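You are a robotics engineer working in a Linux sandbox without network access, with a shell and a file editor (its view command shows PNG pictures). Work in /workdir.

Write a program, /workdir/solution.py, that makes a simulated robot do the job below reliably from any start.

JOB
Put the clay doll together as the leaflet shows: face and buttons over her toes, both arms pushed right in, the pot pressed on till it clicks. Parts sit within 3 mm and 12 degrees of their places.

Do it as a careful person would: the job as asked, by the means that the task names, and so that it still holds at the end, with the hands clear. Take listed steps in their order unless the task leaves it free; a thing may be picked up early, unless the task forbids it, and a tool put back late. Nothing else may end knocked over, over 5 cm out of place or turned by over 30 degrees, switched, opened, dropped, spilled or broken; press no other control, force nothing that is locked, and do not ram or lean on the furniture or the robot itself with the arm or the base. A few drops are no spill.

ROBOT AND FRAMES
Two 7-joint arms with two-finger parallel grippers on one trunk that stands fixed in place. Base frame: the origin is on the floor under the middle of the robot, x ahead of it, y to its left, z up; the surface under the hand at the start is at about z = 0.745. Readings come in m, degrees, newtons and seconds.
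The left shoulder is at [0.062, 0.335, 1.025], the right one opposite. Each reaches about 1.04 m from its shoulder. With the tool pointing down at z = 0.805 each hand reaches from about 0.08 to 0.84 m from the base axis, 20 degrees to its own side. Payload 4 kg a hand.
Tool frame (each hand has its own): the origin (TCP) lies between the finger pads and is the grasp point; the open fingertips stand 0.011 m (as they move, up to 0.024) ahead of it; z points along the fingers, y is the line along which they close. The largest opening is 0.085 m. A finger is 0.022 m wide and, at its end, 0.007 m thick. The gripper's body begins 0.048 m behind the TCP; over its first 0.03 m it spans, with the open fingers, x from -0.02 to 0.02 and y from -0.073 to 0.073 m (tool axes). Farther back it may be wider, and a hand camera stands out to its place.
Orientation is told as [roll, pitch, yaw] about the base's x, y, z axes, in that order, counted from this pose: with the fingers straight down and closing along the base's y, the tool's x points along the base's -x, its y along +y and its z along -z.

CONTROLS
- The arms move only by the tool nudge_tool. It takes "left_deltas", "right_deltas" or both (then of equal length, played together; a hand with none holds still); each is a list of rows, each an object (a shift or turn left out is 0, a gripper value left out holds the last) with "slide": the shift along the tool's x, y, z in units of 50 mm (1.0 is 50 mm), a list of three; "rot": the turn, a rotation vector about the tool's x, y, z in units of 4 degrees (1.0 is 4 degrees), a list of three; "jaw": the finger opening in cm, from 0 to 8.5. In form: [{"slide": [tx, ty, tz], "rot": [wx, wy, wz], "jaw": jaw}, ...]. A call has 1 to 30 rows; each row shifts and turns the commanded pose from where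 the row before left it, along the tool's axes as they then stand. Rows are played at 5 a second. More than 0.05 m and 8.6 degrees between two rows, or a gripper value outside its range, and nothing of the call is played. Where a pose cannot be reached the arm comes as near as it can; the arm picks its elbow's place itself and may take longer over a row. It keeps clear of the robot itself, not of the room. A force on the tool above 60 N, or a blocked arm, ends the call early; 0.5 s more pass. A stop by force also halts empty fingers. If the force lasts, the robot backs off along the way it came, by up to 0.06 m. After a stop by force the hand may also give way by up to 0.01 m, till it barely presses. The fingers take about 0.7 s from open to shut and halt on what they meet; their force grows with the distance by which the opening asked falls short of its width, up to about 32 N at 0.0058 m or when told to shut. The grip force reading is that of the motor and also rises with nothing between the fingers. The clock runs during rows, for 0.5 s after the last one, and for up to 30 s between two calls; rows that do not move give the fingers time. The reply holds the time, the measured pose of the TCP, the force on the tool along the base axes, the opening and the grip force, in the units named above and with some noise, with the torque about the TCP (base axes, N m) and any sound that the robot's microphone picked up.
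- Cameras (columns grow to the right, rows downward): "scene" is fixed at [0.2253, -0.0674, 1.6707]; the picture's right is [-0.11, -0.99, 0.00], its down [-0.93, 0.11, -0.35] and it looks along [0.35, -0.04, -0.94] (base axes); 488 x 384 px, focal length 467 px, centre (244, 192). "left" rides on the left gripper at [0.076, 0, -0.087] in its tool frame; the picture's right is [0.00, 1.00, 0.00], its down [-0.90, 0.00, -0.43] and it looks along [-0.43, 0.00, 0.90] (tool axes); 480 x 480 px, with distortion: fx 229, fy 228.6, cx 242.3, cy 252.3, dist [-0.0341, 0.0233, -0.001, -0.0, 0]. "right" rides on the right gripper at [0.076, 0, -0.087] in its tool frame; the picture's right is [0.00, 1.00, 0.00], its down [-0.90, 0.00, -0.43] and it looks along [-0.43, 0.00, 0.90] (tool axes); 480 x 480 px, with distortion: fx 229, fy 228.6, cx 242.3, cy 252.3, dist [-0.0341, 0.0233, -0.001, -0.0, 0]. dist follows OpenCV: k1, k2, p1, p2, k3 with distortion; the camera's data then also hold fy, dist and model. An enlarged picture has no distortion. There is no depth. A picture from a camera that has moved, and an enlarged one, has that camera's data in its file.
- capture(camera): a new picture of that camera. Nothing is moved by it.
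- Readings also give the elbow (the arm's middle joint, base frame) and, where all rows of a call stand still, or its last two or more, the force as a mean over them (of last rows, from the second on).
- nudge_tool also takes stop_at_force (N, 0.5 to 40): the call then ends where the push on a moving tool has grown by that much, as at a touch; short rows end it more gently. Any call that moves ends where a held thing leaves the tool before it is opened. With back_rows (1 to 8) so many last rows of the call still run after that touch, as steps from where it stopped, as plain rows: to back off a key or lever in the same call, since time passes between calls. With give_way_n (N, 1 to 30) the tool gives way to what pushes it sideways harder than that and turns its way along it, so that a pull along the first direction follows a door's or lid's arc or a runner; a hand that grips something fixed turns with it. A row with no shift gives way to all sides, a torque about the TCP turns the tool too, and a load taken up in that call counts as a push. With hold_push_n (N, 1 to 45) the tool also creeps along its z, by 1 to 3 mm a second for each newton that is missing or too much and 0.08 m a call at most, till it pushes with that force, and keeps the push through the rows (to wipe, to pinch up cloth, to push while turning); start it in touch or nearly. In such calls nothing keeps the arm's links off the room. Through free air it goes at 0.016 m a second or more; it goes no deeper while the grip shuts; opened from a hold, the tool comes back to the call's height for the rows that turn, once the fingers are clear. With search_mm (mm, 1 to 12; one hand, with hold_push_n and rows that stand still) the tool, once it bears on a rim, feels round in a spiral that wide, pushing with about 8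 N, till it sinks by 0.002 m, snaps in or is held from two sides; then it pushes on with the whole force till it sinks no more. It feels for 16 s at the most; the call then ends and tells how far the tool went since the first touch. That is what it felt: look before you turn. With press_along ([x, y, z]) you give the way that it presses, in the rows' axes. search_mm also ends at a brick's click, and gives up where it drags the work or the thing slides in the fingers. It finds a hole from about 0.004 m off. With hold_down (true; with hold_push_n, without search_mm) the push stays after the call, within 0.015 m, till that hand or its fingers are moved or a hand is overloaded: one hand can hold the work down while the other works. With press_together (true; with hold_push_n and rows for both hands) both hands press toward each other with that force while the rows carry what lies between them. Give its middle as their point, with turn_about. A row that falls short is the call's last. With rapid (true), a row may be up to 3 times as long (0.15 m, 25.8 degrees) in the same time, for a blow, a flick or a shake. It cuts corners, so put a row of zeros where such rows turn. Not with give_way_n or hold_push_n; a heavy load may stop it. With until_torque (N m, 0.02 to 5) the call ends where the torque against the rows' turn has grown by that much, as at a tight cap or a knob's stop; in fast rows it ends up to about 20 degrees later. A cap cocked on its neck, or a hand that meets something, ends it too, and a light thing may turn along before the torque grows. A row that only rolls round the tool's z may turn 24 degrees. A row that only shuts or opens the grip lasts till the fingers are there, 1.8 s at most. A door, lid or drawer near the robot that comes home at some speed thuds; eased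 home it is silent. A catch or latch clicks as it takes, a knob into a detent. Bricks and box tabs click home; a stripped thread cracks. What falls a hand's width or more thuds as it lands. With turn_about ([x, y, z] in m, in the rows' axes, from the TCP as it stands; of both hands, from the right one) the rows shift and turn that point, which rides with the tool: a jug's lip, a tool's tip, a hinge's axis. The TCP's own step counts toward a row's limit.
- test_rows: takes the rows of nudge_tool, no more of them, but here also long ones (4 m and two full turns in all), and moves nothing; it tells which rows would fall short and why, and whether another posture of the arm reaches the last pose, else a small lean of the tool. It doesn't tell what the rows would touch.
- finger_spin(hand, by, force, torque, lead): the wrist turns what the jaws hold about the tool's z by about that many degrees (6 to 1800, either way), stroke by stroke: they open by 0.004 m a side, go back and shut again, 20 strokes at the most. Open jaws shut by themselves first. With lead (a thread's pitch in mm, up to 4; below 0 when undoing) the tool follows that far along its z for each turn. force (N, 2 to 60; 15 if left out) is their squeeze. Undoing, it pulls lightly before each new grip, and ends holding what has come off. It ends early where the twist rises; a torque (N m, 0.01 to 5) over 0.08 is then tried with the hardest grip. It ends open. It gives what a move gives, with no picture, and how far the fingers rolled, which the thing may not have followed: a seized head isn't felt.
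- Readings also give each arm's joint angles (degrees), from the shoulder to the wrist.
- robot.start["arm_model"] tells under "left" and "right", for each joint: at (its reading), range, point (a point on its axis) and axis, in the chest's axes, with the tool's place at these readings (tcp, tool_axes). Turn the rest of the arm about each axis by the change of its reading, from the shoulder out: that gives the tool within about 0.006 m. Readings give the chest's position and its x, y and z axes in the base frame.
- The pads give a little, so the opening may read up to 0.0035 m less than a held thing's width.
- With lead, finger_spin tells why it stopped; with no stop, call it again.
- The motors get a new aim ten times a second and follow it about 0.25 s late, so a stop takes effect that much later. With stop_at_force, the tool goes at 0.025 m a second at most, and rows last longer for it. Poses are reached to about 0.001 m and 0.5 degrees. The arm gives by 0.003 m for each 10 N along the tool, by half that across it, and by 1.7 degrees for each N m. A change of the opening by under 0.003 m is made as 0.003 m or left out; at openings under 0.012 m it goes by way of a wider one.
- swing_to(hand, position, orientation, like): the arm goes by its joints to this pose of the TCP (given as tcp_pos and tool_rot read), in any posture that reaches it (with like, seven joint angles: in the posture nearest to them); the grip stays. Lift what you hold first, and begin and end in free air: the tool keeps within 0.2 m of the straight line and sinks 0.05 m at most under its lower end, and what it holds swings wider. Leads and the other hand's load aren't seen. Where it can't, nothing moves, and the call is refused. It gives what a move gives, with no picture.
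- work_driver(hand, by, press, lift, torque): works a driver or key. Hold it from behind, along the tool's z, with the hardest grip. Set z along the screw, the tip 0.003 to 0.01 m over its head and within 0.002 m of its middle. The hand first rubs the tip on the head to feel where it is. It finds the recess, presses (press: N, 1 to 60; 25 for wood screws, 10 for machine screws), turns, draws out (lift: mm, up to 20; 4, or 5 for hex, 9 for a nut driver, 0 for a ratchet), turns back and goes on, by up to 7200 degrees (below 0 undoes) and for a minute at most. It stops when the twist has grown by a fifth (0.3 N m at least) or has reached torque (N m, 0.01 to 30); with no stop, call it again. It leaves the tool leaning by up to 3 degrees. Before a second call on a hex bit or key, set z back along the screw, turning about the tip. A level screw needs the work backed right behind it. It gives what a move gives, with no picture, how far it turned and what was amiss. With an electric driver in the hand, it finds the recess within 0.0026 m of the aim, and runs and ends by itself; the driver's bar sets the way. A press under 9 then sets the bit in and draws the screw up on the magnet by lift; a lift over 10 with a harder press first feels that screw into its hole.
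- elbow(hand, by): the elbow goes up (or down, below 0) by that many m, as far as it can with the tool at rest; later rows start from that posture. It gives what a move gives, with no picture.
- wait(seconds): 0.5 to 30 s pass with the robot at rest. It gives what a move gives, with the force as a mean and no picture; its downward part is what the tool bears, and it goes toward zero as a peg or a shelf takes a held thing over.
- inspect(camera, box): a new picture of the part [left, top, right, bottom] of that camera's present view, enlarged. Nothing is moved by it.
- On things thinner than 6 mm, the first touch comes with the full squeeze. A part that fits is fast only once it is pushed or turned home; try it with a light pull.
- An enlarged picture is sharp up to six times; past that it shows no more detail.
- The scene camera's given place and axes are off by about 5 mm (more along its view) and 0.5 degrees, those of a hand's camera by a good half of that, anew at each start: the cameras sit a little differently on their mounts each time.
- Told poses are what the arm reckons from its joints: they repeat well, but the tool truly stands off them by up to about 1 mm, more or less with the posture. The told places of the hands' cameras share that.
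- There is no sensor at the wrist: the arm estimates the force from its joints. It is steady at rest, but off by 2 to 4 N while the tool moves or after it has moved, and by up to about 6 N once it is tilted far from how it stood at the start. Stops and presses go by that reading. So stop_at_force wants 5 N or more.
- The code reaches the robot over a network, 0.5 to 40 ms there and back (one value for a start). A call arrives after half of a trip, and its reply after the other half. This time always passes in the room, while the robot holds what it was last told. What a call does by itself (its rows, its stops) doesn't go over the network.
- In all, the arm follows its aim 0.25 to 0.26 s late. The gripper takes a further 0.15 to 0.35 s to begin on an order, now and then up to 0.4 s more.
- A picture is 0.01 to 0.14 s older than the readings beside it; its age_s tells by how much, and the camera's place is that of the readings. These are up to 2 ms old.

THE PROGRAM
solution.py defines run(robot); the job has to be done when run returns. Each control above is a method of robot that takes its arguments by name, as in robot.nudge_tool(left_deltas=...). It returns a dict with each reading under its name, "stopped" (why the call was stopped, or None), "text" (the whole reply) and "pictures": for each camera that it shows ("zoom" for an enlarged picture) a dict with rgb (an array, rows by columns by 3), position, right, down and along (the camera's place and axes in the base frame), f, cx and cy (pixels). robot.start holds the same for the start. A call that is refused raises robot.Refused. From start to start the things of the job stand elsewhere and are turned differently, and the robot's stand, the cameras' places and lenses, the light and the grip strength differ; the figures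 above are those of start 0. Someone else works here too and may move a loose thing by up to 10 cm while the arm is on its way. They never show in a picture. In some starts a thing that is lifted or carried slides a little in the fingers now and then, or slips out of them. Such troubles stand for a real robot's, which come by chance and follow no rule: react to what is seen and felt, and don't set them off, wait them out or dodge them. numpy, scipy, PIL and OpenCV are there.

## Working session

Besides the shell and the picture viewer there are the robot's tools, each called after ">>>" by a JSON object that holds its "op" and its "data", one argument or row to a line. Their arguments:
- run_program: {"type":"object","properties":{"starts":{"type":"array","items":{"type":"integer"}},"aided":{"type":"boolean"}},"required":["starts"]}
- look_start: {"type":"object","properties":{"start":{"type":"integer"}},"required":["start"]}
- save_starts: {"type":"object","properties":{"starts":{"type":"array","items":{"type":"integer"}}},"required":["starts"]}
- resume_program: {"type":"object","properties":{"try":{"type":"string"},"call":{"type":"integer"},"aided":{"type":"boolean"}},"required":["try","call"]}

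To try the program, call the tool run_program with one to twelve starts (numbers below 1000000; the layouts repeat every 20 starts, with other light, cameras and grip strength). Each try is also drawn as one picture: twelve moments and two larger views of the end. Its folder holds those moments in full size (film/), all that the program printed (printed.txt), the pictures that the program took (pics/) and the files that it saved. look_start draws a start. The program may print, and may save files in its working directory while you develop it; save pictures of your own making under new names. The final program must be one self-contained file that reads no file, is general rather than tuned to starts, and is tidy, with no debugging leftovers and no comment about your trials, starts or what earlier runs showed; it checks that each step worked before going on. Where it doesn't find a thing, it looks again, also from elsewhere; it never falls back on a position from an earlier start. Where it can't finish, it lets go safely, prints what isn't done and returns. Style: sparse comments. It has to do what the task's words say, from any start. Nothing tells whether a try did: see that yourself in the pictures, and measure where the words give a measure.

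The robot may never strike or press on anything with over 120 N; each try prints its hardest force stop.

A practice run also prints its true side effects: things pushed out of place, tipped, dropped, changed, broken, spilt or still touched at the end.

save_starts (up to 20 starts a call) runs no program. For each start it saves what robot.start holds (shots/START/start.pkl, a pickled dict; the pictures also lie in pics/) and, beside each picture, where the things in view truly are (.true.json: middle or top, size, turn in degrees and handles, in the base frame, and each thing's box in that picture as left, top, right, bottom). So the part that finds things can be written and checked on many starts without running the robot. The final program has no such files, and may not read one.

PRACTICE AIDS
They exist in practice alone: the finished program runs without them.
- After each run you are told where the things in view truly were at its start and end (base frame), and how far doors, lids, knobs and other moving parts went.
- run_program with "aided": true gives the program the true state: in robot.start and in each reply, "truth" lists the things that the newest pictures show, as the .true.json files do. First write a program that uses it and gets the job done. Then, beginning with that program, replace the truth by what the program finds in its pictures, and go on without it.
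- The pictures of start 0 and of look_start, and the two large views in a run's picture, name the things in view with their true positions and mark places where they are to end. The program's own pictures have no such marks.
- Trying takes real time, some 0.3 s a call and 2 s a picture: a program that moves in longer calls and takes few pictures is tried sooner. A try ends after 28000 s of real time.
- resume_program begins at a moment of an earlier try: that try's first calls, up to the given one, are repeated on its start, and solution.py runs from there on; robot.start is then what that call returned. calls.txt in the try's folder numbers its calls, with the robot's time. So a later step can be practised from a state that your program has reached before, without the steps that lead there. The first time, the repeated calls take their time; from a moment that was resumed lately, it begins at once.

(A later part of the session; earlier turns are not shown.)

```bash
cd /workdir && cat src/j_fit.py dbg.py build.sh lg
```

```text
# ---------------------------------------------------------------- putting parts on

HARDEST_PUSH = 32


class Fitting:
    """One hand puts the part that it holds on the doll. The other one watches, and holds the doll where needed."""

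    def __init__(self, job, arm):
        self.job, self.arm, self.helper, self.part = job, arm, job.other(arm), arm.load
        arm.grip = job.facing(arm, self.part, arm.grip[None])[0]
        self.entry = self.part.depth + 4 * MM
        self.side_views, self.own_views, self.braced = [], [], False
        self.free_force = arm.free_force

    @property
    def outward(self):
        return self.job.seat(self.part)[:3, :3] @ self.part.outward

    @property
    def mouth(self):
        """Points around the place where the part first meets the doll."""
        return apply(self.job.seat(self.part), (self.part.depth - PEG) * self.part.outward + 12 * MM * directions(20))

    def station(self, out):
        """The tool's pose when the part is so far out of its seat."""
        return shifted(self.job.seat(self.part), out * self.outward) @ self.arm.grip

    def beside(self):
        """The tool's pose short of the entry, with the part out of its camera's way to the doll."""
        T = self.station(self.entry + 6 * MM)
        back = T[:3, :3] @ (self.arm.mount[:3, 3] - 0.05 * EZ)
        return shifted(T, unit(back * [1, 1, 0]) * (min(self.part.mesh.radius, 0.03) + 0.025))

    def measure(self):
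        """Finds the part and the doll in both hands' pictures."""
        job, part = self.job, self.part
        now = [hand.look(np.vstack([part.points, self.mouth])).of([part]) for hand in (self.arm, self.helper)]
        now[1].T = self.side_views[0].T
        follow(now, part)
        self.fit_views([view.of(job.doll, [part]) for view in now], (1.5, 0.6, 0.3))
        if not present(now, part):
            raise Trouble(f"the {part.name} has slid in the fingers")
        self.arm.hold(part)
        return now

    def fit_views(self, now, reaches):
        pivot = pose(self.mouth.mean(0))
        plays = [Play([self.part], 2, 5, pose(self.part.centre)), Play(self.side_views + now[1:], 1.5, 0.2, pivot),
                 Play(self.own_views + now[:1], 0, 0.1, pivot), *self.job.doll_plays()]
        fit(self.own_views + self.side_views + now, plays, reaches)

    def line_up(self):
        job, arm, helper, outward = self.job, self.arm, self.helper, self.outward
        sight = unit(self.mouth.mean(0) - apply(self.station(self.entry), arm.mount[:3, 3]))
        helper.open(0.085)
        job.take_view(helper, self.mouth, lambda rays: 10 * (rays @ outward + 0.15) ** 2 + 6 * (rays @ sight) ** 2,
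                      [self.station(self.entry), self.station(0), self.beside()])
        self.side_views = [job.check_doll(helper), helper.look(self.mouth, 15 * MM).of(job.doll)]
        job.travel(arm, self.beside())
        self.own_views = [job.whole_doll(arm), arm.look(self.mouth, 15 * MM).of(job.doll)]
        self.fit_views([], (4, 2, 1, 0.5))
        self.measure()
        if job.lowest(arm) is None:
            raise Trouble(f"the {self.part.name} has turned in the fingers")
        arm.move(self.station(self.entry + 6 * MM), 0.01)
        self.centre()

    def centre(self):
        self.arm.move(self.station(self.entry), 2 * MM, pause=2)
        for _ in range(3):
            meant = self.station(self.entry)
            self.arm.settle(meant, 0.4 * MM, 2)
            self.measure()
            distance, angle = gap(meant, self.station(self.entry))
            if distance < 0.7 * MM and angle < 2:
                before = self.arm.force
                self.arm.settle(self.station(self.entry), 0.3 * MM, 3)
                self.free_force = (before + self.arm.force) / 2
                return
        raise Trouble(f"the {self.part.name} won't line up")

    @property
    def push(self):
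        return (self.arm.force - self.free_force) @ self.outward

    @property
    def out(self):
        return (self.arm.tool - self.station(0))[:3, 3] @ self.outward

    def step(self, way, offset=0, steering=0.5):
        """Goes in by a way, steering the tool's reading onto the part's line."""
        arm, outward = self.arm, self.outward
        miss = (self.station(self.out) - arm.tool)[:3, 3] + offset
        arm.move(shifted(arm.aim, steering * miss - way * outward), 4 * MM)

    def advance(self, end, step, offset=0):
        """Goes in till the part is so far out of its seat. False where it is held back."""
        for _ in range(60):
            if self.out < end + 0.5 * MM:
                return True
            self.step(min(self.out - end, step), offset)
            if self.push > 5:
                break
        return False

    def thread(self):
        """Lowers the part over the rod. Where it catches on the square shoulder, it is tried a little aside."""
        shoulder, end = ROD_SHOULDER - self.part.place[2], self.job.lowest(self.arm) or 8 * MM
        for k in range(12):
            offset = turn(EZ, 137.5 * k) @ EX * 0.3 * MM * np.sqrt(k)
            if self.advance(shoulder - 5 * MM, 1.2 * MM, offset):
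                self.advance(end, 8 * MM, offset)
            if self.out < end + 1.5 * MM:
                return
            self.step(-5 * MM, offset)
        raise Trouble(f"the {self.part.name} catches on the rod")

    def press(self):
        """Pushes the pot on till it clicks, and eases off."""
        self.advance(self.part.depth - 4 * MM, MM)
        clicks = self.job.clicks
        for _ in range(30):
            if self.job.clicks > clicks or self.push > HARDEST_PUSH:
                break
            self.step(MM, steering=0)
        self.step(MM, steering=0)
        for _ in range(6):
            if self.push > 2:
                self.step(-0.45 * MM * self.push, steering=0)

    def squeeze(self):
        """Pushes an arm in against the helper till the hands have closed in by the whole way, and eases off."""
        job, helper = self.job, self.helper

        def close_in(way):
            before = helper.tool
            self.step(way, steering=0)
            helper.move(shifted(helper.aim, 0.6 * way * self.outward))
            job.move_doll(shifted(job.plinth.T, (helper.tool - before)[:3, 3] * [1, 1, 0]))

        for _ in range(25):
            close_in(1.5 * MM)
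            if self.push > (18 if self.out < -MM else HARDEST_PUSH):
                break
        for _ in range(8):
            if self.push > 2:
                close_in(-0.3 * MM * self.push)

    def brace(self):
        """The helper takes the bodice by its front and back."""
        job, helper, bodice = self.job, self.helper, self.job.parts[2]
        grips, widths, risks = bodice.grips
        tools = bodice.T @ grips
        pushing = apply(self.station(-2 * MM), gripper(self.arm.opening).cloud)
        costs = job.grip_costs(helper, job.obstacles([bodice], self.arm, [pushing]), tools, widths, 0 * EZ)
        best = cheapest(costs + np.where(np.abs(grips[:, 0, 1]) > 0.9, risks, np.inf), 1)
        if not len(best):
            raise Trouble("there is no way to hold the doll")
        T = tools[best[0]]
        helper.open(widths[best[0]] + SLACK)
        job.travel(helper, backed(T, STANDOFF))
        view = helper.look(bodice.points, 25 * MM).of(job.doll)
        told = view.T
        fit([view], [Play([view], 1.5, 0)], (4, 2, 1, 0.5))
        helper.move(told @ inv(view.T) @ T, 6 * MM)
        helper.settle(helper.aim, 0.3 * MM, 3)
        self.braced = True
        helper.shut()

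    def carry_out(self):
        job, part = self.job, self.part
        try:
            if not job.engaged(part):
                self.line_up()
            if part.side:
                self.advance(PEG - 1.5 * MM, MM)
                self.brace()
                self.squeeze()
            elif part.snaps:
                self.press()
            else:
                self.thread()
            job.let_go(self.arm)
        finally:
            if self.arm.load and job.engaged(part):
                self.arm.move(self.station(self.entry + 6 * MM), 4 * MM)
            if self.braced:
                job.let_go(self.helper)


class Job(Handler):
    def put_on(self, part):
        """One attempt to get a part home, from wherever it is."""
        if self.plinth.lost:
            self.find_doll()
        if part.lost:
            self.park(*self.arms)
            if self.check_seat(self.free_hand(self.plinth.centre), part):
                return
        if part.lost:
            self.find(part)
        arm = next((arm for arm in self.arms if arm.load), None) or self.pick(part)
        self.check_load(arm)
        for _ in range(3):
            if not self.engaged(part) and self.lowest(arm) is None:
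                self.hand_over(arm)
                arm = self.other(arm)
        if not self.engaged(part) and self.lowest(arm) is None:
            self.put_down(arm)
            raise Trouble(f"no grip on the {part.name} leads to the doll")
        Fitting(self, arm).carry_out()
        self.park(arm)
        if not self.check_seat(self.other(arm), part):
            raise Trouble(f"the {part.name} isn't home")

    def assemble(self):
        insist(self.survey, 3)
        for part in self.parts:
            if part not in self.doll:
                insist(lambda: self.put_on(part), 8)
                self.add(part)

    def add(self, part):
        self.doll.append(part)

    def stand_clear(self):
        for arm in sorted(self.arms, key=lambda arm: arm.load is not None):
            with suppress(Trouble):
                if arm.load:
                    self.put_down(arm)
                self.park(arm)


def insist(step, tries):
    for _ in range(tries - 1):
        try:
            return step()
        except Trouble as trouble:
            print(f"Trying again: {trouble}.")
    return step()


def run(robot):
    job = Job(robot)
    try:
        job.assemble()
        print("The doll is together.")
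    except Trouble as trouble:
        print(f"Not done: {', '.join(part.name for part in job.parts if part not in job.doll)} ({trouble}).")
    finally:
        job.stand_clear()

# ---- development only
import time,pickle,traceback,sys
np.set_printoptions(precision=2,suppress=True,linewidth=200)
D=dict(cell=None,n=0,calls=0,verbose=0,pics=1,truth={})
def log(*a): print(f"[{D['calls']} {D['cell'].readings['time']:.0f}s]",*a,flush=True)
def ypr(T): return Rotation.from_matrix(T[:3,:3]).as_euler('xyz',degrees=True)
def draw(v):
    im=(255*(v.rgb[...,::-1]/255.)**.75).astype(np.uint8).copy()
    for g in v.groups:
      for t in g:
        for p,o in zip(v.project(v.outline(t)[0]),v.support(t)): cv2.circle(im,tuple(np.rint(p*8).astype(int)),6,(0,255,0) if o else (255,255,0),-1,cv2.LINE_AA,3)
    return im
def shot(views,tag):
    if not D['pics']: return
    ims=[cv2.resize(draw(v),(480,480)) for v in views];cols=min(len(ims),6);ims+=[ims[0]*0]*(-len(ims)%cols)
    cv2.imwrite(f"d{D['calls']:04d}_{D['n']:03d}_{tag.replace(' ','_')}.jpg",np.vstack([np.hstack(ims[k:k+cols]) for k in range(0,len(ims),cols)]));D['n']+=1
def tru(t):
    for n,x in D['truth'].items():
        if n.endswith(t.name): return f"TRUE d{(t.centre-x['centre'])*1000} yaw {x['yaw']+90} tilt {x['tilt']}"
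    return ''
def desc(t): return f"{t.name} {t.T[:3,3]*1000} {ypr(t.T)} {tru(t)}"
def wrap(owner,name,after=None,before=None):
    f=owner[name] if isinstance(owner,dict) else getattr(owner,name)
    def g(*a,**k):
        if before: before(*a,**k)
        try: r=f(*a,**k)
        except Trouble as e:
            if not hasattr(e,'told'): e.told=1;log('TROUBLE in',name,':',e);D['args']=[x for x in a if isinstance(x,np.ndarray)];save_state(D['cell'],'')
            raise
        if after: after(r,*a,**k)
        return r
    if isinstance(owner,dict): owner[name]=g
    else: setattr(owner,name,g)
wrap(Cell,'__init__',lambda r,s,*a:D.update(cell=s))
def _call(r,s,c,**k):
    D['calls']+=1
    for t in r.get('truth') or []: D['truth'][t['name']]=t
    ex={k:v for k,v in r.items() if k=='heard' or 'reach' in k or k=='stopped' and v}
    if ex: log('  !',c,ex)
wrap(Cell,'call',_call)
def _play(r,a,poses,jaw=None):
    if D['verbose'] or np.abs(a.force).max()>9 and sys._getframe(3).f_code.co_name not in('step','close_in') or sys._getframe(3).f_code.co_name=='draw_out' and np.abs(a.force).max()>4.5: log('   ',a.name[0],sys._getframe(2).f_code.co_name,len(poses),a.tool[:3,3]*1000,'off',(a.tool[:3,3]-a.aim[:3,3])*1000,f'{gap(a.tool,a.aim)[1]:.1f}','F',a.force,'w',a.opening)
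wrap(Arm,'play',_play)
def _travel(r,s,a,goal):
    q=a.chain.postures(goal[None]);z=goal[:3,2]
    if D['verbose']>=0: log('  travel',a.name,goal[:3,3]*1000,f'az {np.degrees(np.arctan2(z[1],z[0])):.0f} tilt {np.degrees(np.arccos(-z[2])):.0f} cam {goal[2,0]:.1f}',np.degrees(a.joints).round(),np.degrees(q[0][0]-a.joints).round(),q[1])
wrap(Cell,'travel',_travel)
wrap(Cell,'take_view')
def _present(r,views,t):
    log('present' if r else 'ABSENT',f'{agreement(views,t):.2f} {colouring(views,t):.2f}',desc(t));shot(views,t.name)
wrap(globals(),'present',_present)
wrap(globals(),'sightings',lambda r,t,views,l:(log('sightings',t.name,np.array(r)*1000),shot(views,'over')))
wrap(Lookout,'calibrate',lambda r,s,a:(log('trim',a.name,a.trim[:3,3]*1000,ypr(a.trim),np.array([agreement([v],g[0]) for v in r for g in v.groups])),shot(r,'fingers')))
wrap(Lookout,'inspect_kit',lambda r,s,f:[log('trim',a.name,a.trim[:3,3]*1000,ypr(a.trim)) for a in s.arms]+[log(desc(t)) for t in s.known()])
wrap(Lookout,'find_leaflet',lambda r,s,views:(log(desc(s.board),desc(s.leaflet)),shot([v.of([s.leaflet],[s.board]) for v in views],'leaflet')))
def _rel(now,f,*k):
    s=f.job;p=f.part;R=inv(s.seat(p))@p.T;views=f.own_views+f.side_views+now
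    log('  REL',R[:3,3]*1000,ypr(R),'doll',ypr(s.plinth.T)[2].round(1),tru(s.plinth));shot(views,'rel')
wrap(Fitting,'measure',_rel)
def _step(r,f,way,offset=0,steering=0):
    a=f.arm;m=(a.tool-f.station(f.out))[:3,3]*1000;x=''
    if f.part.side and D['truth']:
        b,p=D['truth']['doll bodice'],D['truth'][f.part.name];x=f"bod {(b['centre']-f.job.parts[2].centre)*1000} t{b['tilt']} rel {np.subtract(p['centre'],b['centre'])*1000} H {f.helper.force}"
    log(f'   out {f.out*1000:.1f} push {f.push:.1f} miss',m.round(1),f'{gap(a.tool,f.station(0))[1]:.1f} F',a.force,x)
wrap(Fitting,'step',_step)
def _grasp(s,a,p,g,w,play):
    z=(p.T@g)[:3,2];log('GRASP',p.name,a.name,f'az {np.degrees(np.arctan2(z[1],z[0])):.0f} tilt {np.degrees(np.arccos(-z[2])):.0f}','axis',g[:3,1],'centre in tool',apply(inv(g),p.mesh.centre)*1000)
wrap(Handler,'grasp',lambda r,s,a,*k:log('  shut',a.opening,a.force),_grasp)
import glob,os
def save_state(j,tag):
    st=dict(start=j.robot.start,readings={k:v for k,v in j.readings.items() if k!='pictures'},things={t.name:(t.T,t.lost) for t in (j.board,j.leaflet,j.plinth,*j.parts)},
      doll=[t.name for t in j.doll],arms=[(a.aim,a.trim,a.gains,a.load and a.load.name,a.grip) for a in j.arms],calls=D['calls'],truth=D['truth'],args=D.get('args'))
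    pickle.dump(st,open(f"state_{D['calls']}.pkl",'wb'));tag and log('=== SAVED',tag)
class Proxy:
    def __init__(s,r,start): s.r,s.start=r,start
    def __getattr__(s,k): return getattr(s.r,k)
def restore(st,robot):
    j=Job0(Proxy(robot,st['start']));j.readings.update(st['readings']);by={t.name:t for t in (j.board,j.leaflet,j.plinth,*j.parts)}
    for n,(T,l) in st['things'].items(): by[n].T,by[n].lost=T,l
    j.doll=[by[n] for n in st['doll']]
    for a,(a.aim,a.trim,a.gains,l,a.grip) in zip(j.arms,st['arms']): a.load=by.get(l)
    D.update(calls=st['calls'],truth=st['truth']);j.survey=lambda:None
    return j
wrap(Job,'survey',lambda r,j:save_state(j,'survey'))
wrap(Job,'add',lambda r,j,p:save_state(j,p.name))
Job0=Job
def Job(robot):
    s=robot.start
    if s['time']<1: return Job0(robot)
    for f in sorted(glob.glob('/workdir/runs/*/state_*.pkl'),key=os.path.getmtime)[::-1]:
        st=pickle.load(open(f,'rb'));r=st['readings']
        if abs(r['time']-s['time'])<3 and all(np.abs(np.subtract(r[h+'_joint angles'],s[h+'_joint angles'])).max()<0.5 for h in HANDS):
            print('restored',f);return restore(st,robot)
    raise SystemExit('no state')
wrap(Lookout,'check_seat',lambda r,s,a,p:log('SEAT',p.name,r,np.array(s.misfit(p))*[1000,1000,1]))
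for n in('put_down','hand_over','find','find_doll'): wrap(Job0,n,None,lambda *a,n=n:log('>>>',n.upper()))
wrap(Job0,'put_on');wrap(Fitting,'carry_out')
wrap(Fitting,'brace',lambda r,f:log('  braced',f.helper.opening,f.helper.force,f.arm.force))
run0=run
def run(robot):
    t=time.time();out=sys.stdout;sys.stdout=open('log.txt','w')
    try: run0(robot)
    except Exception: traceback.print_exc(file=sys.stdout);raise
    finally:
        sys.stdout.close();sys.stdout=out
        print(' | '.join(l.strip()[:70].replace('Trying again: ','') for l in open('log.txt') if l[0] not in '[ ')[-500:],f'{time.time()-t:.0f}s')
#!/bin/bash
# build.sh [extra files]: solution.py = src/*.py + extras (none = final)
cd /workdir; cat src/*.py "$@" > solution.py; python3 -m py_compile solution.py; wc -l solution.py
#!/bin/bash
# lg run first last [exclude-regex]
f=$(ls -d /workdir/runs/$1* | head -1)/log.txt
awk -v a=$2 -v b=$3 '{n=substr($1,2)+0; if($1!~/^\[/) n=m; m=n; if(n>=a&&n<=b)print}' $f | grep -v -E "${4:-zzzz}" | sed -E 's/ +/ /g; s/\[ /[/g; s/ \]/]/g; s/TRUE //' | cut -c1-170
```

```bash
cd /workdir && cat src/e_vision.py
```

```text
# ---------------------------------------------------------------- vision

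def camera_pose(picture):
    axes = np.stack([picture["right"], picture["down"], picture["along"]], 1)
    return pose(picture["position"], Rotation.from_matrix(axes).as_matrix())


def lookup(image, xy):
    """Interpolated values of an image at points (..., 2); 0 outside of it."""
    flat = np.asarray(xy, np.float32).reshape(-1, 2)
    padded = np.resize(flat, (-(-len(flat) // 1024), 1024, 2))
    values = cv2.remap(image, padded, None, cv2.INTER_LINEAR).reshape(padded.size // 2, -1)[:len(flat)]
    return values.reshape(xy.shape[:-1] + image.shape[2:])


class View:
    """An undistorted picture with its camera's pose."""

    def __init__(self, picture, T, gains=1, screens=()):
        self.T, self.gains, self.screens = T, gains, list(screens)
        self.f, self.c = picture["f"], np.array([picture["cx"], picture["cy"]]) - 0.5
        self.rgb = np.ascontiguousarray(picture["rgb"], np.uint8)
        if picture.get("dist") is not None:
            K = np.array([[self.f, 0, self.c[0]], [0, self.f, self.c[1]], [0, 0, 1]])
            lens = K * [1, picture["fy"] / self.f, 1]
            self.rgb = cv2.undistort(self.rgb, lens, np.array(picture["dist"], float), None, K)
        self.size = np.array(self.rgb.shape[1::-1])
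        self.groups = []

    def reduced(self, by):
        rgb = cv2.resize(self.rgb, None, fx=1 / by, fy=1 / by, interpolation=cv2.INTER_AREA)
        cx, cy = (self.c + 0.5) / by
        return View({"rgb": rgb, "f": self.f / by, "cx": cx, "cy": cy}, self.T, self.gains, self.screens)

    def of(self, *groups):
        """Sets what is to be fitted in this view: lists of things that are matched together."""
        self.groups = [list(group) for group in groups]
        return self

    @cached_property
    def grain(self):
        tone = np.sqrt(cv2.GaussianBlur(self.rgb.astype(np.float32), (0, 0), 1.0) + 6)
        gx, gy = cv2.Scharr(tone, -1, 1, 0) / 32, cv2.Scharr(tone, -1, 0, 1) / 32
        return np.dstack([(gx * gx - gy * gy).sum(2), 2 * (gx * gy).sum(2)])

    @cached_property
    def likeness(self):
        """For each colour a picture that goes from -1 (unlike it) to 1."""
        r, g, b = (cv2.GaussianBlur(self.rgb, (0, 0), 0.8) * self.gains + 3).astype(np.float32).transpose(2, 0, 1)
        chroma, brightness = 3 * (r - g + 1j * (g - b)) / (r + g + b), np.maximum(np.maximum(r, g), b) / 255
        maps = []
        for first, last, width, (low, high) in COLOURS.values():
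            way = complex(*last) - complex(*first)
            d = (chroma - complex(*first)) / way
            like = np.exp(-0.5 * (np.abs(d - d.real.clip(0, 1)) * abs(way) / width) ** 2)
            lit = (0.5 + 8 * np.minimum(brightness - low, high - brightness)).clip(0, 1)
            maps.append(2.2 * lit * like / (like + 0.1) - 1)
        return np.array(maps, np.float32)

    def project(self, points):
        p = (points - self.T[:3, 3]) @ self.T[:3, :3]
        return self.f * p[..., :2] / np.maximum(p[..., 2:], 1e-3) + self.c

    def rays(self, pixels):
        d = (np.asarray(pixels, float) - self.c) / self.f
        return unit(np.concatenate([d, np.ones_like(d[..., :1])], -1) @ self.T[:3, :3].T)

    def on_level(self, pixels, z):
        d = self.rays(pixels)
        return self.T[:3, 3] + d * (z - self.T[2, 3]) / np.minimum(d[..., 2:], -1e-3)

    def inside(self, pixels, border=4):
        return ((pixels > border) & (pixels < self.size - 1 - border)).all(-1)

    def hidden(self, points):
        """Which points are hidden: by the fitted things as they stand now, by all else as it stood at the time."""
        fitted = [thing for group in self.groups for thing in group]
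        hidden = np.zeros(len(points), bool)
        for thing, T in [*((thing, thing.T) for thing in fitted), *(s for s in self.screens if s[0] not in fitted)]:
            back = inv(T)
            hidden[~hidden] = thing.mesh.hides(apply(back, self.T[:3, 3]), apply(back, points[~hidden]))
        return hidden

    def unexplained(self, sought):
        """1 where the picture shows nothing known but the bare board or table, else 0."""
        mask = np.ones(self.rgb.shape[:2], np.uint8)
        for thing, T in self.screens:
            if thing is not sought:
                mesh = thing.mesh
                corners = apply(T, mesh.vertices)[mesh.quads[mesh.colours != list(COLOURS).index("purple")]]
                ahead = ((corners - self.T[:3, 3]) @ self.T[:3, 2] > 0.02).all(1)
                for quad in np.rint(self.project(corners[ahead])).astype(np.int32):
                    cv2.fillConvexPoly(mask, quad, 0)
        return cv2.erode(mask, None).astype(np.float32)

    def edginess(self, pixels, normals):
        """How steeply the picture changes along the normals, and not across them."""
        g = lookup(self.grain, pixels)
        nx, ny = normals[..., 0], normals[..., 1]
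        along = g[..., 0] * (nx * nx - ny * ny) + g[..., 1] * 2 * nx * ny
        return np.sqrt(np.maximum(0, 3 * along - 2 * np.hypot(g[..., 0], g[..., 1])))

    def outline(self, thing, count=320):
        """Visible points on a thing's outlines and creases, and their normals in the picture."""
        mesh, T = thing.mesh, thing.T
        eye = apply(inv(T), self.T[:3, 3])
        facing = (((eye - mesh.middles) * mesh.normals).sum(1) > 0)[mesh.flanks]
        edges = np.flatnonzero((facing[:, 0] != facing[:, 1]) | (mesh.sharp & facing[:, 0]))
        ends = self.project(apply(T, mesh.vertices))[mesh.edges[edges]]
        lengths = np.minimum(np.linalg.norm(ends[:, 1] - ends[:, 0], axis=1), 3000)
        marks = np.arange(1, lengths.sum(), 2.5)
        k = np.searchsorted(np.cumsum(lengths), marks).clip(0, len(lengths) - 1)
        share = (1 - (np.cumsum(lengths)[k] - marks) / lengths[k])[:, None]
        corners = mesh.vertices[mesh.edges[edges[k]]]
        points = apply(T, corners[:, 0] * (1 - share) + corners[:, 1] * share)
        keep = np.flatnonzero(self.inside(self.project(points)))
        keep = keep[::max(1, len(keep) // count)]
        k, points = k[keep], points[keep]
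        normals = unit(ends[k, 1] - ends[k, 0])[:, ::-1] * [-1, 1] * np.where(facing[edges[k], :1], 1, -1)
        seen = ~self.hidden(points + 0.08 * MM * normals @ self.T[:3, :2].T)
        return points[seen], normals[seen]

    def match(self, pixels, normals, reach):
        """Where an outline lies in the picture: first shifted as a whole, then point by point."""
        if reach > 3:
            steps = np.linspace(-reach, reach, 2 * int(min(reach / 1.4, 22)) + 1)
            shifts = np.stack(np.meshgrid(steps, steps), -1).reshape(-1, 1, 2)
            e = self.edginess(pixels[::2] + shifts, normals[::2])
            score = (e / (e + 0.15)).mean(1) * (1 - 0.15 * (shifts[:, 0] ** 2).sum(1) / reach ** 2)
            pixels = pixels + shifts[score.argmax()]
        width = np.clip(reach / 2, 1.2, 4)
        offsets = np.arange(-20, 21) * 0.4
        line = pixels[:, None] + offsets[:, None] * normals[:, None]
        along = normals[:, None, ::-1] * [-1, 1]
        e = sum(self.edginess(line + t * along, normals[:, None]) for t in (-1.5, 0, 1.5)) / 3
        before, middle, after = e[:, :-2], e[:, 1:-1], e[:, 2:]
        strength = ((middle >= before) & (middle > after)) * middle ** 2 / (middle ** 2 + 0.1 ** 2)
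        best = np.arange(len(e)), (strength * np.exp(-0.5 * (offsets[1:-1] / width) ** 2)).argmax(1)
        fine = 0.2 * (before[best] - after[best]) / np.minimum(before[best] + after[best] - 2 * middle[best], -1e-9)
        offset = offsets[1:-1][best[1]] + fine.clip(-0.2, 0.2)
        return pixels + offset[:, None] * normals, strength[best] * (np.abs(offset) < 2.5 * width)

    def support(self, thing):
        """For each visible point of a thing's outline, whether the picture has an edge there."""
        points, normals = self.outline(thing)
        if len(points) < 10:
            return np.zeros(0, bool)
        pixels = self.project(points)
        found, strength = self.match(pixels, normals, 3)
        allowed = 0.8 + 0.1 * MM * self.f / np.linalg.norm(points - self.T[:3, 3], axis=1)
        return (np.linalg.norm(found - pixels, axis=1) < allowed) & (strength > 0.4)


def agreement(views, thing):
    """The share of a thing's outline that the pictures bear out."""
    support = np.concatenate([view.support(thing) for view in views])
    return support.sum() / max(len(support), 30)


def colouring(views, thing):
    """The share of a thing's visible surface that has its colour in the pictures."""
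    points, colours, _, _ = thing.mesh.looks
    points, right = apply(thing.T, points + thing.mesh.centre), []
    for view in views:
        pixels = view.project(points)
        seen = view.inside(pixels) & ~view.hidden(points)
        column, row = np.rint(pixels[seen]).astype(int).T
        right.extend(view.likeness[colours[seen], row, column] > -0.5)
    return np.sum(right) / max(len(right), 10)


def present(views, thing):
    edges = agreement(views, thing)
    return edges > 0.35 and edges + 0.5 * colouring(views, thing) > 0.65


class Play:
    """How far some things or views may shift (mm) and turn (degrees) together: in a frame, or each in its own."""

    def __init__(self, members, mm, degrees, frame=None):
        self.members, self.frame = list(members), frame
        self.spread = np.concatenate([np.ones(3) * mm * MM, np.radians(np.ones(3) * degrees)]) + 1e-7

    def slopes(self, member, points, gradients):
        if member not in self.members:
            return np.zeros((len(points), 6))
        F = member.T if self.frame is None else self.frame
        return np.hstack([gradients @ F[:3, :3], np.cross(points - F[:3, 3], gradients) @ F[:3, :3]])

    def move(self, step):
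        for member in self.members:
            F = member.T if self.frame is None else self.frame
            T = F @ twist(step) @ inv(F) @ member.T
            member.T = pose(T[:3, 3], Rotation.from_matrix(T[:3, :3]).as_matrix())


def misfits(view, group, plays, reach):
    """For points of a group's outline: how the plays move them, their distance from an edge, its weight and noise."""
    outlines = [view.outline(thing) for thing in group]
    points, normals = (np.vstack(pieces) for pieces in zip(*outlines))
    if len(points) < 15:
        return None
    pixels = view.project(points)
    scale = (points - view.T[:3, 3]) @ view.T[:3, 2] / view.f
    found, strength = view.match(pixels, normals, reach / np.median(scale))
    gradients = np.column_stack([normals, -((pixels - view.c) * normals).sum(1) / view.f]) @ view.T[:3, :3].T
    cuts = np.cumsum([len(outline[0]) for outline in outlines])[:-1]
    pieces = list(zip(group, np.split(points, cuts), np.split(gradients, cuts)))
    slopes = [np.vstack([play.slopes(*piece) for piece in pieces]) - play.slopes(view, points, gradients)
              for play in plays]
    return np.hstack(slopes), ((pixels - found) * normals).sum(1) * scale, strength, np.hypot(0.6 * scale, 0.06 * MM)


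def fit(views, plays, reaches=(3, 1.5, 0.7, 0.3)):
    """Moves things and views within their plays till the outlines lie on edges; reaches (mm) say how far to look."""
    stiffness = np.concatenate([play.spread for play in plays]) ** -2.0
    moved = np.zeros(len(stiffness))
    for reach in np.array(reaches) * MM:
        rows = [row for view in views for group in view.groups if (row := misfits(view, group, plays, reach))]
        if not rows:
            return
        J, errors, strength, noise = (np.concatenate(column) for column in zip(*rows))
        step = np.zeros(len(moved))
        for k in range(7):
            width = np.maximum(noise, reach * 0.55 ** k)
            weights = 0.12 * strength / (width ** 2 + (errors + J @ step) ** 2) * np.sqrt(width / noise)
            step = -np.linalg.solve(J.T @ (J * weights[:, None]) + np.diag(stiffness),
                                    J.T @ (errors * weights) + stiffness * moved)
        moved += step
        for play, part in zip(plays, step.reshape(-1, 6)):
            play.move(part)


def follow(views, thing, mm=3, degrees=8):
    """Refits a thing that may have moved a little, searching wider while that does better. False if it is gone."""
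    start, results = thing.T, []
    small = [view.reduced(2).of([thing]) for view in views]
    for reaches in ((), (3, 2, 1), (8, 4, 2, 1.5, 1)):
        thing.T = start
        fit(small, [Play([thing], mm, degrees, pose(thing.centre))], reaches)
        fit(views, [Play([thing], np.divide(mm, 2), np.divide(degrees, 2), pose(thing.centre))], (1, 0.5, 0.3))
        results.append((agreement(views, thing) - 0.005 * len(reaches), thing.T))
        if results[-1][0] > 0.8:
            break
    thing.T = best_of(results)
    return present(views, thing)


def colour_scores(mesh, view, maps, R, centres):
    """For many poses of a mesh (axes and centre): the area that shows the right colour, less that which doesn't."""
    points, colours, sides, shown = mesh.looks
    toward = np.einsum("ni,nij->nj", unit(view.T[:3, 3] - centres), R)
    blend = np.maximum(0, toward @ sides.T - 0.93)
    pixels = view.project(points @ R.transpose(0, 2, 1) + centres[:, None])
    column, row = np.rint(pixels).astype(int).clip(0, view.size - 1).transpose(2, 0, 1)
    return ((blend / blend.sum(1, keepdims=True)) @ shown * maps[colours, row, column]).sum(1) / shown.sum(1).mean()


def likely_poses(thing, views, centre, count):
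    """Distinct poses near a place in which a thing's colours suit the pictures, with their scores."""
    rng = np.random.default_rng(0)
    maps = [np.minimum(view.likeness, 1.2 * view.unexplained(thing) - 0.2) for view in views]

    def scores(R, centres):
        return sum(colour_scores(thing.mesh, *pair, R, centres) for pair in zip(views, maps)) / len(views)

    for scatter, kept in ((8 * MM, 15), (0.7 * MM, 45)):
        R, centres = Rotation.random(2000, rng).as_matrix(), centre + scatter * rng.normal(size=(2000, 3))
        best = np.argsort(-scores(R, centres))[:kept]
        for size in 0.85 ** np.arange(12):
            steps = size * rng.normal(size=(kept * 16, 6)) * (np.arange(kept * 16) % 16 > 0)[:, None]
            R = Rotation.from_rotvec(0.2 * steps[:, 3:]).as_matrix() @ np.repeat(R[best], 16, 0)
            centres = np.repeat(centres[best], 16, 0) + (MM + scatter / 4) * steps[:, :3]
            score = scores(R, centres)
            best = score.reshape(kept, 16).argmax(1) + 16 * np.arange(kept)
        centre = centres[score.argmax()]
    found = []
    for k in best[np.argsort(-score[best])]:
        T = pose(centres[k] - R[k] @ thing.mesh.centre, R[k])
        if all(gap(T, other)[1] > 14 for other, _ in found):
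            found.append((T, score[k]))
    return found[:count]


def best_of(results):
    return max(results, key=lambda result: result[0])[1]


def recognise(thing, views, centre):
    """Sets a thing's pose from two close views of a place."""
    views = [view.of([thing]) for view in views]
    small = [view.reduced(2).of([thing]) for view in views]
    results = []
    for thing.T, colours in likely_poses(thing, small, centre, 8):
        fit(small, [Play([thing], 5, 30, pose(thing.centre))], (2, 1.5, 1, 1))
        fit(views, [Play([thing], 3, 10, pose(thing.centre))], (0.8, 0.5))
        results.append((agreement(views, thing) + 0.7 * colours, thing.T))
    thing.T = best_of(results)
    fit(views, [Play([thing], 3, 10, pose(thing.centre)), Play(views[1:], 0.5, 0)], (1.5, 0.5, 0.3))
    T, results = thing.T, []
    for angle in range(0, 90, 5) if thing.turns == 4 else [0]:
        thing.T = T @ pose(R=turn(EZ, angle))
        fit(views, [Play([thing], 2, 5, pose(thing.centre))], (0.5, 0.3))
        results.append((agreement(views, thing), thing.T))
    thing.T = best_of(results)


def table_grid(spacing):
    return np.stack(np.meshgrid(np.arange(0.12, 1, spacing), np.arange(-0.7, 0.7, spacing), [0], indexing="ij"), -1)[:, :, 0]


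def sightings(thing, views, board):
    """Places where a patch of the thing's size shows its colours, the likeliest first."""
    mesh, spacing = thing.mesh, 2.5 * MM
    _, colours, _, shown = mesh.looks
    shares = np.bincount(colours, shown.sum(0), len(COLOURS)) / shown.sum()
    radius = np.sqrt(shown.sum(1).mean() / np.pi) / spacing
    grid = table_grid(spacing) + (TABLE + BOARD[2] / 2 + min(np.ptp(mesh.vertices, axis=0).min() / 2, 15 * MM)) * EZ
    sums = 0
    for view in views:
        like = view.likeness[shares > 0.15].max(0).clip(0, 1)
        busy = (np.linalg.norm(view.grain, axis=2) > 0.1).astype(np.float32)
        layers = np.dstack([like, busy, np.ones_like(like)]) * view.unexplained(thing)[..., None]
        sums += lookup(layers, view.project(grid))

    def mean(layer, width):
        blurred = cv2.GaussianBlur(sums, (0, 0), width * radius)
        return blurred[..., layer] / (blurred[..., 2] + 0.15)

    score = (mean(0, 0.5) - 1.4 * mean(0, 2)) * np.minimum(1, 8 * mean(1, 0.8))
    wide = np.ones((int(3 * radius),) * 2, np.uint8)
    too_large = cv2.morphologyEx((mean(0, 0.3) > 0.25).astype(np.uint8), cv2.MORPH_OPEN, wide)
    score *= 1 - 0.7 * cv2.dilate(too_large, wide)
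    off_board = np.maximum(0, np.abs(apply(inv(board.T), grid)) - BOARD)[..., :2]
    score *= (score > 0.03) / (1 + (off_board ** 2).sum(2) / 0.08 ** 2)
    places = []
    while len(places) < 3 and score.max() > 0:
        places.append(grid.reshape(-1, 3)[score.argmax()])
        score[np.linalg.norm(grid - places[-1], axis=2) < mesh.radius + 15 * MM] = 0
    return places
```

```bash
cd /workdir && sed -i 's/if self.push > (18 if self.out < -MM else HARDEST_PUSH):/if self.push > (23 if self.out < -1.5 * MM else HARDEST_PUSH):/' src/j_fit.py && ./build.sh dbg.py
```

```text
1935 solution.py
```

>>> {"op": "run_program", "data": {
  "starts": [4,6,2],
  "aided": true
}}

```text
start 4: the program ran to its end; ended at 1198 s after 792 calls; force stops 0; side effects: dl plinth tipped; picture: runs/021_start4/film.png
truly, at the start (base frame, m): doll skirt middle [0.578, 0.09, 0.788], turned -90.0 degrees; doll belt middle [0.473, 0.17, 0.767], turned -90.0 degrees; doll bodice middle [0.578, 0.17, 0.779], turned -90.0 degrees; doll necklace middle [0.473, 0.09, 0.766], turned -90.0 degrees; doll head middle [0.635, -0.11, 0.772], turned 95.0 degrees; head pad middle [0.473, -0.24, 0.766], turned -90.0 degrees; raised arm middle [0.578, -0.214, 0.83], turned -90.0 degrees; lowered arm middle [0.57, -0.253, 0.789], turned -90.0 degrees; doll pot middle [0.514, -0.132, 0.767], turned -101.0 degrees; doll plinth middle [0.528, -0.035, 0.835], turned -90.0 degrees; orange t-shirt middle [0.671, 0.404, 0.777], its own corners (two of the hem, then the upper outer ends) [[0.592, 0.4, 0.746], [0.664, 0.408, 0.746], [0.72, 0.306, 0.746], [0.616, 0.481, 0.746]], the middle of its top edge [0.755, 0.382, 0.75], 20% lying open; doll board middle [0.528, -0.035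, 0.778], turned -90.0 degrees; doll leaflet middle [0.801, 0.031, 0.878], turned -95.0 degrees
truly, at the end (base frame, m): doll skirt middle [0.508, -0.034, 0.789], turned 45.0 degrees; doll belt middle [0.529, -0.053, 0.785], turned 45.0 degrees; doll bodice middle [0.544, -0.066, 0.782], turned 45.0 degrees; doll necklace middle [0.558, -0.079, 0.778], turned 45.0 degrees; doll head middle [0.573, -0.094, 0.78], turned 45.0 degrees; head pad middle [0.588, -0.106, 0.772], turned 45.0 degrees; raised arm middle [0.547, -0.108, 0.766], turned 38.0 degrees; lowered arm middle [0.57, -0.254, 0.789], turned -90.0 degrees; doll pot middle [0.6, -0.117, 0.77], turned 47.0 degrees; doll plinth middle [0.537, -0.061, 0.783], turned 45.0 degrees; orange t-shirt middle [0.671, 0.404, 0.777], its own corners (two of the hem, then the upper outer ends) [[0.592, 0.4, 0.746], [0.664, 0.408, 0.746], [0.72, 0.306, 0.746], [0.616, 0.481, 0.746]], the middle of its top edge [0.755, 0.382, 0.75], 20% lying open; doll board middle [0.528, -0.035, 0.778], turned -90.0 degrees
the raised arm isn't home. | the raised arm isn't home. | the raised arm has slid in the fingers. | the raised arm slipped out of the fingers. | the doll isn't where it was. | the doll isn't where it was. | the doll isn't where it was. | Not done: raised arm, lowered arm (the doll isn't where it was). 1842s

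start 6: the program ran to its end; ended at 1071 s after 757 calls; force stops 0; side effects: none; picture: runs/021_start6/film.png
truly, at the start (base frame, m): doll skirt middle [0.578, 0.04, 0.788], turned -90.0 degrees; doll belt middle [0.473, 0.12, 0.767], turned -90.0 degrees; doll bodice middle [0.578, 0.12, 0.779], turned -90.0 degrees; doll necklace middle [0.473, 0.04, 0.766], turned -90.0 degrees; doll head middle [0.639, -0.145, 0.772], turned 9.0 degrees; head pad middle [0.473, -0.29, 0.766], turned -90.0 degrees; raised arm middle [0.578, -0.264, 0.83], turned -90.0 degrees; lowered arm middle [0.57, -0.303, 0.789], turned -90.0 degrees; doll pot middle [0.479, -0.181, 0.767], turned 6.0 degrees; doll plinth middle [0.528, -0.085, 0.835], turned -90.0 degrees; doll board middle [0.528, -0.085, 0.778], turned -90.0 degrees; doll leaflet middle [0.802, -0.137, 0.878], turned -96.0 degrees
truly, at the end (base frame, m): doll skirt middle [0.531, -0.086, 0.794], turned -89.0 degrees; doll belt middle [0.531, -0.086, 0.823], turned -89.0 degrees; doll bodice middle [0.53, -0.086, 0.843], turned -89.0 degrees; doll necklace middle [0.53, -0.086, 0.862], turned -89.0 degrees; doll head middle [0.535, -0.086, 0.883], turned -89.0 degrees; head pad middle [0.53, -0.086, 0.903], turned -89.0 degrees; raised arm middle [0.53, -0.062, 0.876], turned -90.0 degrees; lowered arm middle [0.523, -0.109, 0.834], turned -88.0 degrees; doll pot middle [0.531, -0.086, 0.92], turned 8.0 degrees; doll plinth middle [0.531, -0.086, 0.835], turned -89.0 degrees; doll board middle [0.528, -0.085, 0.778], turned -90.0 degrees; orange t-shirt middle [0.671, 0.355, 0.777], its own corners (two of the hem, then the upper outer ends) [[0.592, 0.35, 0.746], [0.664, 0.358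, 0.746], [0.72, 0.256, 0.746], [0.616, 0.432, 0.746]], the middle of its top edge [0.755, 0.332, 0.75], 20% lying open; doll leaflet middle [0.802, -0.137, 0.878], turned -96.0 degrees
The doll is together. 1676s

start 2: the program ran to its end; ended at 1192 s after 785 calls; force stops 0; side effects: dl plinth tipped; picture: runs/021_start2/film.png
truly, at the start (base frame, m): doll skirt middle [0.678, 0.14, 0.788], turned -90.0 degrees; doll belt middle [0.573, 0.22, 0.767], turned -90.0 degrees; doll bodice middle [0.678, 0.22, 0.779], turned -90.0 degrees; doll necklace middle [0.573, 0.14, 0.766], turned -90.0 degrees; doll head middle [0.623, -0.103, 0.772], turned -19.0 degrees; head pad middle [0.573, -0.19, 0.766], turned -90.0 degrees; raised arm middle [0.678, -0.164, 0.83], turned -90.0 degrees; lowered arm middle [0.67, -0.203, 0.789], turned -90.0 degrees; doll pot middle [0.709, -0.031, 0.767], turned -13.0 degrees; doll plinth middle [0.628, 0.015, 0.835], turned -90.0 degrees; doll board middle [0.628, 0.015, 0.778], turned -90.0 degrees
truly, at the end (base frame, m): doll skirt middle [0.399, 0.092, 0.778], turned -143.0 degrees; doll belt middle [0.384, 0.116, 0.773], turned -143.0 degrees; doll bodice middle [0.373, 0.132, 0.77], turned -145.0 degrees; doll necklace middle [0.362, 0.148, 0.766], turned -143.0 degrees; doll head middle [0.35, 0.165, 0.768], turned -143.0 degrees; head pad middle [0.34, 0.182, 0.759], turned -143.0 degrees; raised arm middle [0.378, 0.176, 0.773], turned -147.0 degrees; lowered arm middle [0.671, -0.204, 0.789], turned -90.0 degrees; doll pot middle [0.332, 0.196, 0.757], turned -163.0 degrees; doll plinth middle [0.378, 0.125, 0.772], turned -143.0 degrees; doll board middle [0.629, 0.015, 0.778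], turned -90.0 degrees
the raised arm isn't home. | the raised arm isn't home. | the raised arm has slid in the fingers. | the raised arm slipped out of the fingers. | the doll isn't where it was. | the doll isn't where it was. | there is no place to look from. | Not done: raised arm, lowered arm (the doll isn't where it was). 1919s
```

```bash
cd /workdir && grep -n "SAVED\|TROUBLE\|SEAT\|>>>" runs/021_start4/log.txt | cut -c1-150; grep -n "SAVED\|TROUBLE\|SEAT\|>>>" runs/021_start2/log.txt | cut -c1-150 | tail -22; grep "SEAT" runs/021_start6/log.txt
```

```text
32:[55 66s] >>> FIND
39:[65 84s] >>> FIND
47:[76 105s] === SAVED survey
98:[146 197s] SEAT skirt True [-0.02  0.21  0.44]
99:[146 197s] === SAVED skirt
145:[211 294s] SEAT belt True [-0.01  0.08  0.4 ]
146:[211 294s] === SAVED belt
193:[278 382s] SEAT bodice True [-0.01  0.18  0.6 ]
194:[278 382s] === SAVED bodice
234:[337 473s] SEAT necklace True [0.26 0.28 0.55]
235:[337 473s] === SAVED necklace
273:[402 572s] SEAT head True [0.16 0.14 0.63]
274:[402 572s] === SAVED head
310:[456 660s] SEAT pad True [-0.02  0.1   0.29]
311:[456 660s] === SAVED pad
349:[516 755s] SEAT pot True [0.   0.02 0.18]
350:[516 755s] === SAVED pot
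405:[644 926s] SEAT raised arm False [4.87 0.7  6.11]
406:[644 926s] TROUBLE in put_on : the raised arm isn't home
442:[722 1040s] SEAT raised arm False [4.13 0.27 6.36]
443:[722 1040s] TROUBLE in put_on : the raised arm isn't home
457:[750 1096s] TROUBLE in measure : the raised arm has slid in the fingers
464:[760 1119s] >>> PUT_DOWN
466:[761 1126s] TROUBLE in play : the raised arm slipped out of the fingers
472:[768 1146s] TROUBLE in check_seat : the doll isn't where it was
474:[768 1146s] >>> FIND_DOLL
478:[777 1160s] TROUBLE in find_doll : the doll isn't where it was
480:[777 1160s] >>> FIND_DOLL
484:[784 1175s] TROUBLE in find_doll : the doll isn't where it was
486:[784 1175s] >>> FIND_DOLL
490:[791 1190s] TROUBLE in find_doll : the doll isn't where it was
193:[274 388s] === SAVED bodice
233:[335 485s] SEAT necklace True [0.16 0.1  0.33]
234:[335 485s] === SAVED necklace
274:[400 579s] SEAT head True [0.3  0.59 1.46]
275:[400 579s] === SAVED head
310:[456 671s] SEAT pad True [-0.02  0.05  0.13]
311:[456 671s] === SAVED pad
351:[517 761s] SEAT pot True [-0.01  0.14  0.56]
352:[517 761s] === SAVED pot
408:[649 937s] SEAT raised arm False [4.85 1.02 6.94]
409:[649 937s] TROUBLE in put_on : the raised arm isn't home
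448:[734 1056s] SEAT raised arm False [4.56 1.19 6.64]
449:[734 1056s] TROUBLE in put_on : the raised arm isn't home
463:[756 1108s] TROUBLE in measure : the raised arm has slid in the fingers
470:[764 1126s] >>> HAND_OVER
473:[766 1144s] TROUBLE in play : the raised arm slipped out of the fingers
479:[769 1154s] TROUBLE in check_seat : the doll isn't where it was
481:[769 1154s] >>> FIND_DOLL
485:[776 1166s] TROUBLE in find_doll : the doll isn't where it was
487:[776 1166s] >>> FIND_DOLL
489:[780 1175s] TROUBLE in take_view : there is no place to look from
493:[783 1184s] TROUBLE in check_seat : the doll isn't where it was
[141 193s] SEAT skirt True [0.08 0.25 0.43]
[206 291s] SEAT belt True [0.04 0.13 0.32]
[269 376s] SEAT bodice True [0.04 0.18 0.61]
[333 474s] SEAT necklace True [0.31 0.02 0.37]
[398 571s] SEAT head True [0.25 0.3  0.89]
[451 658s] SEAT pad True [-0.02  0.09  0.53]
[513 752s] SEAT pot True [-0.02  0.03  0.27]
[639 915s] SEAT raised arm True [0.33 0.24 1.32]
[754 1062s] SEAT lowered arm True [0.66 0.24 2.52]
```

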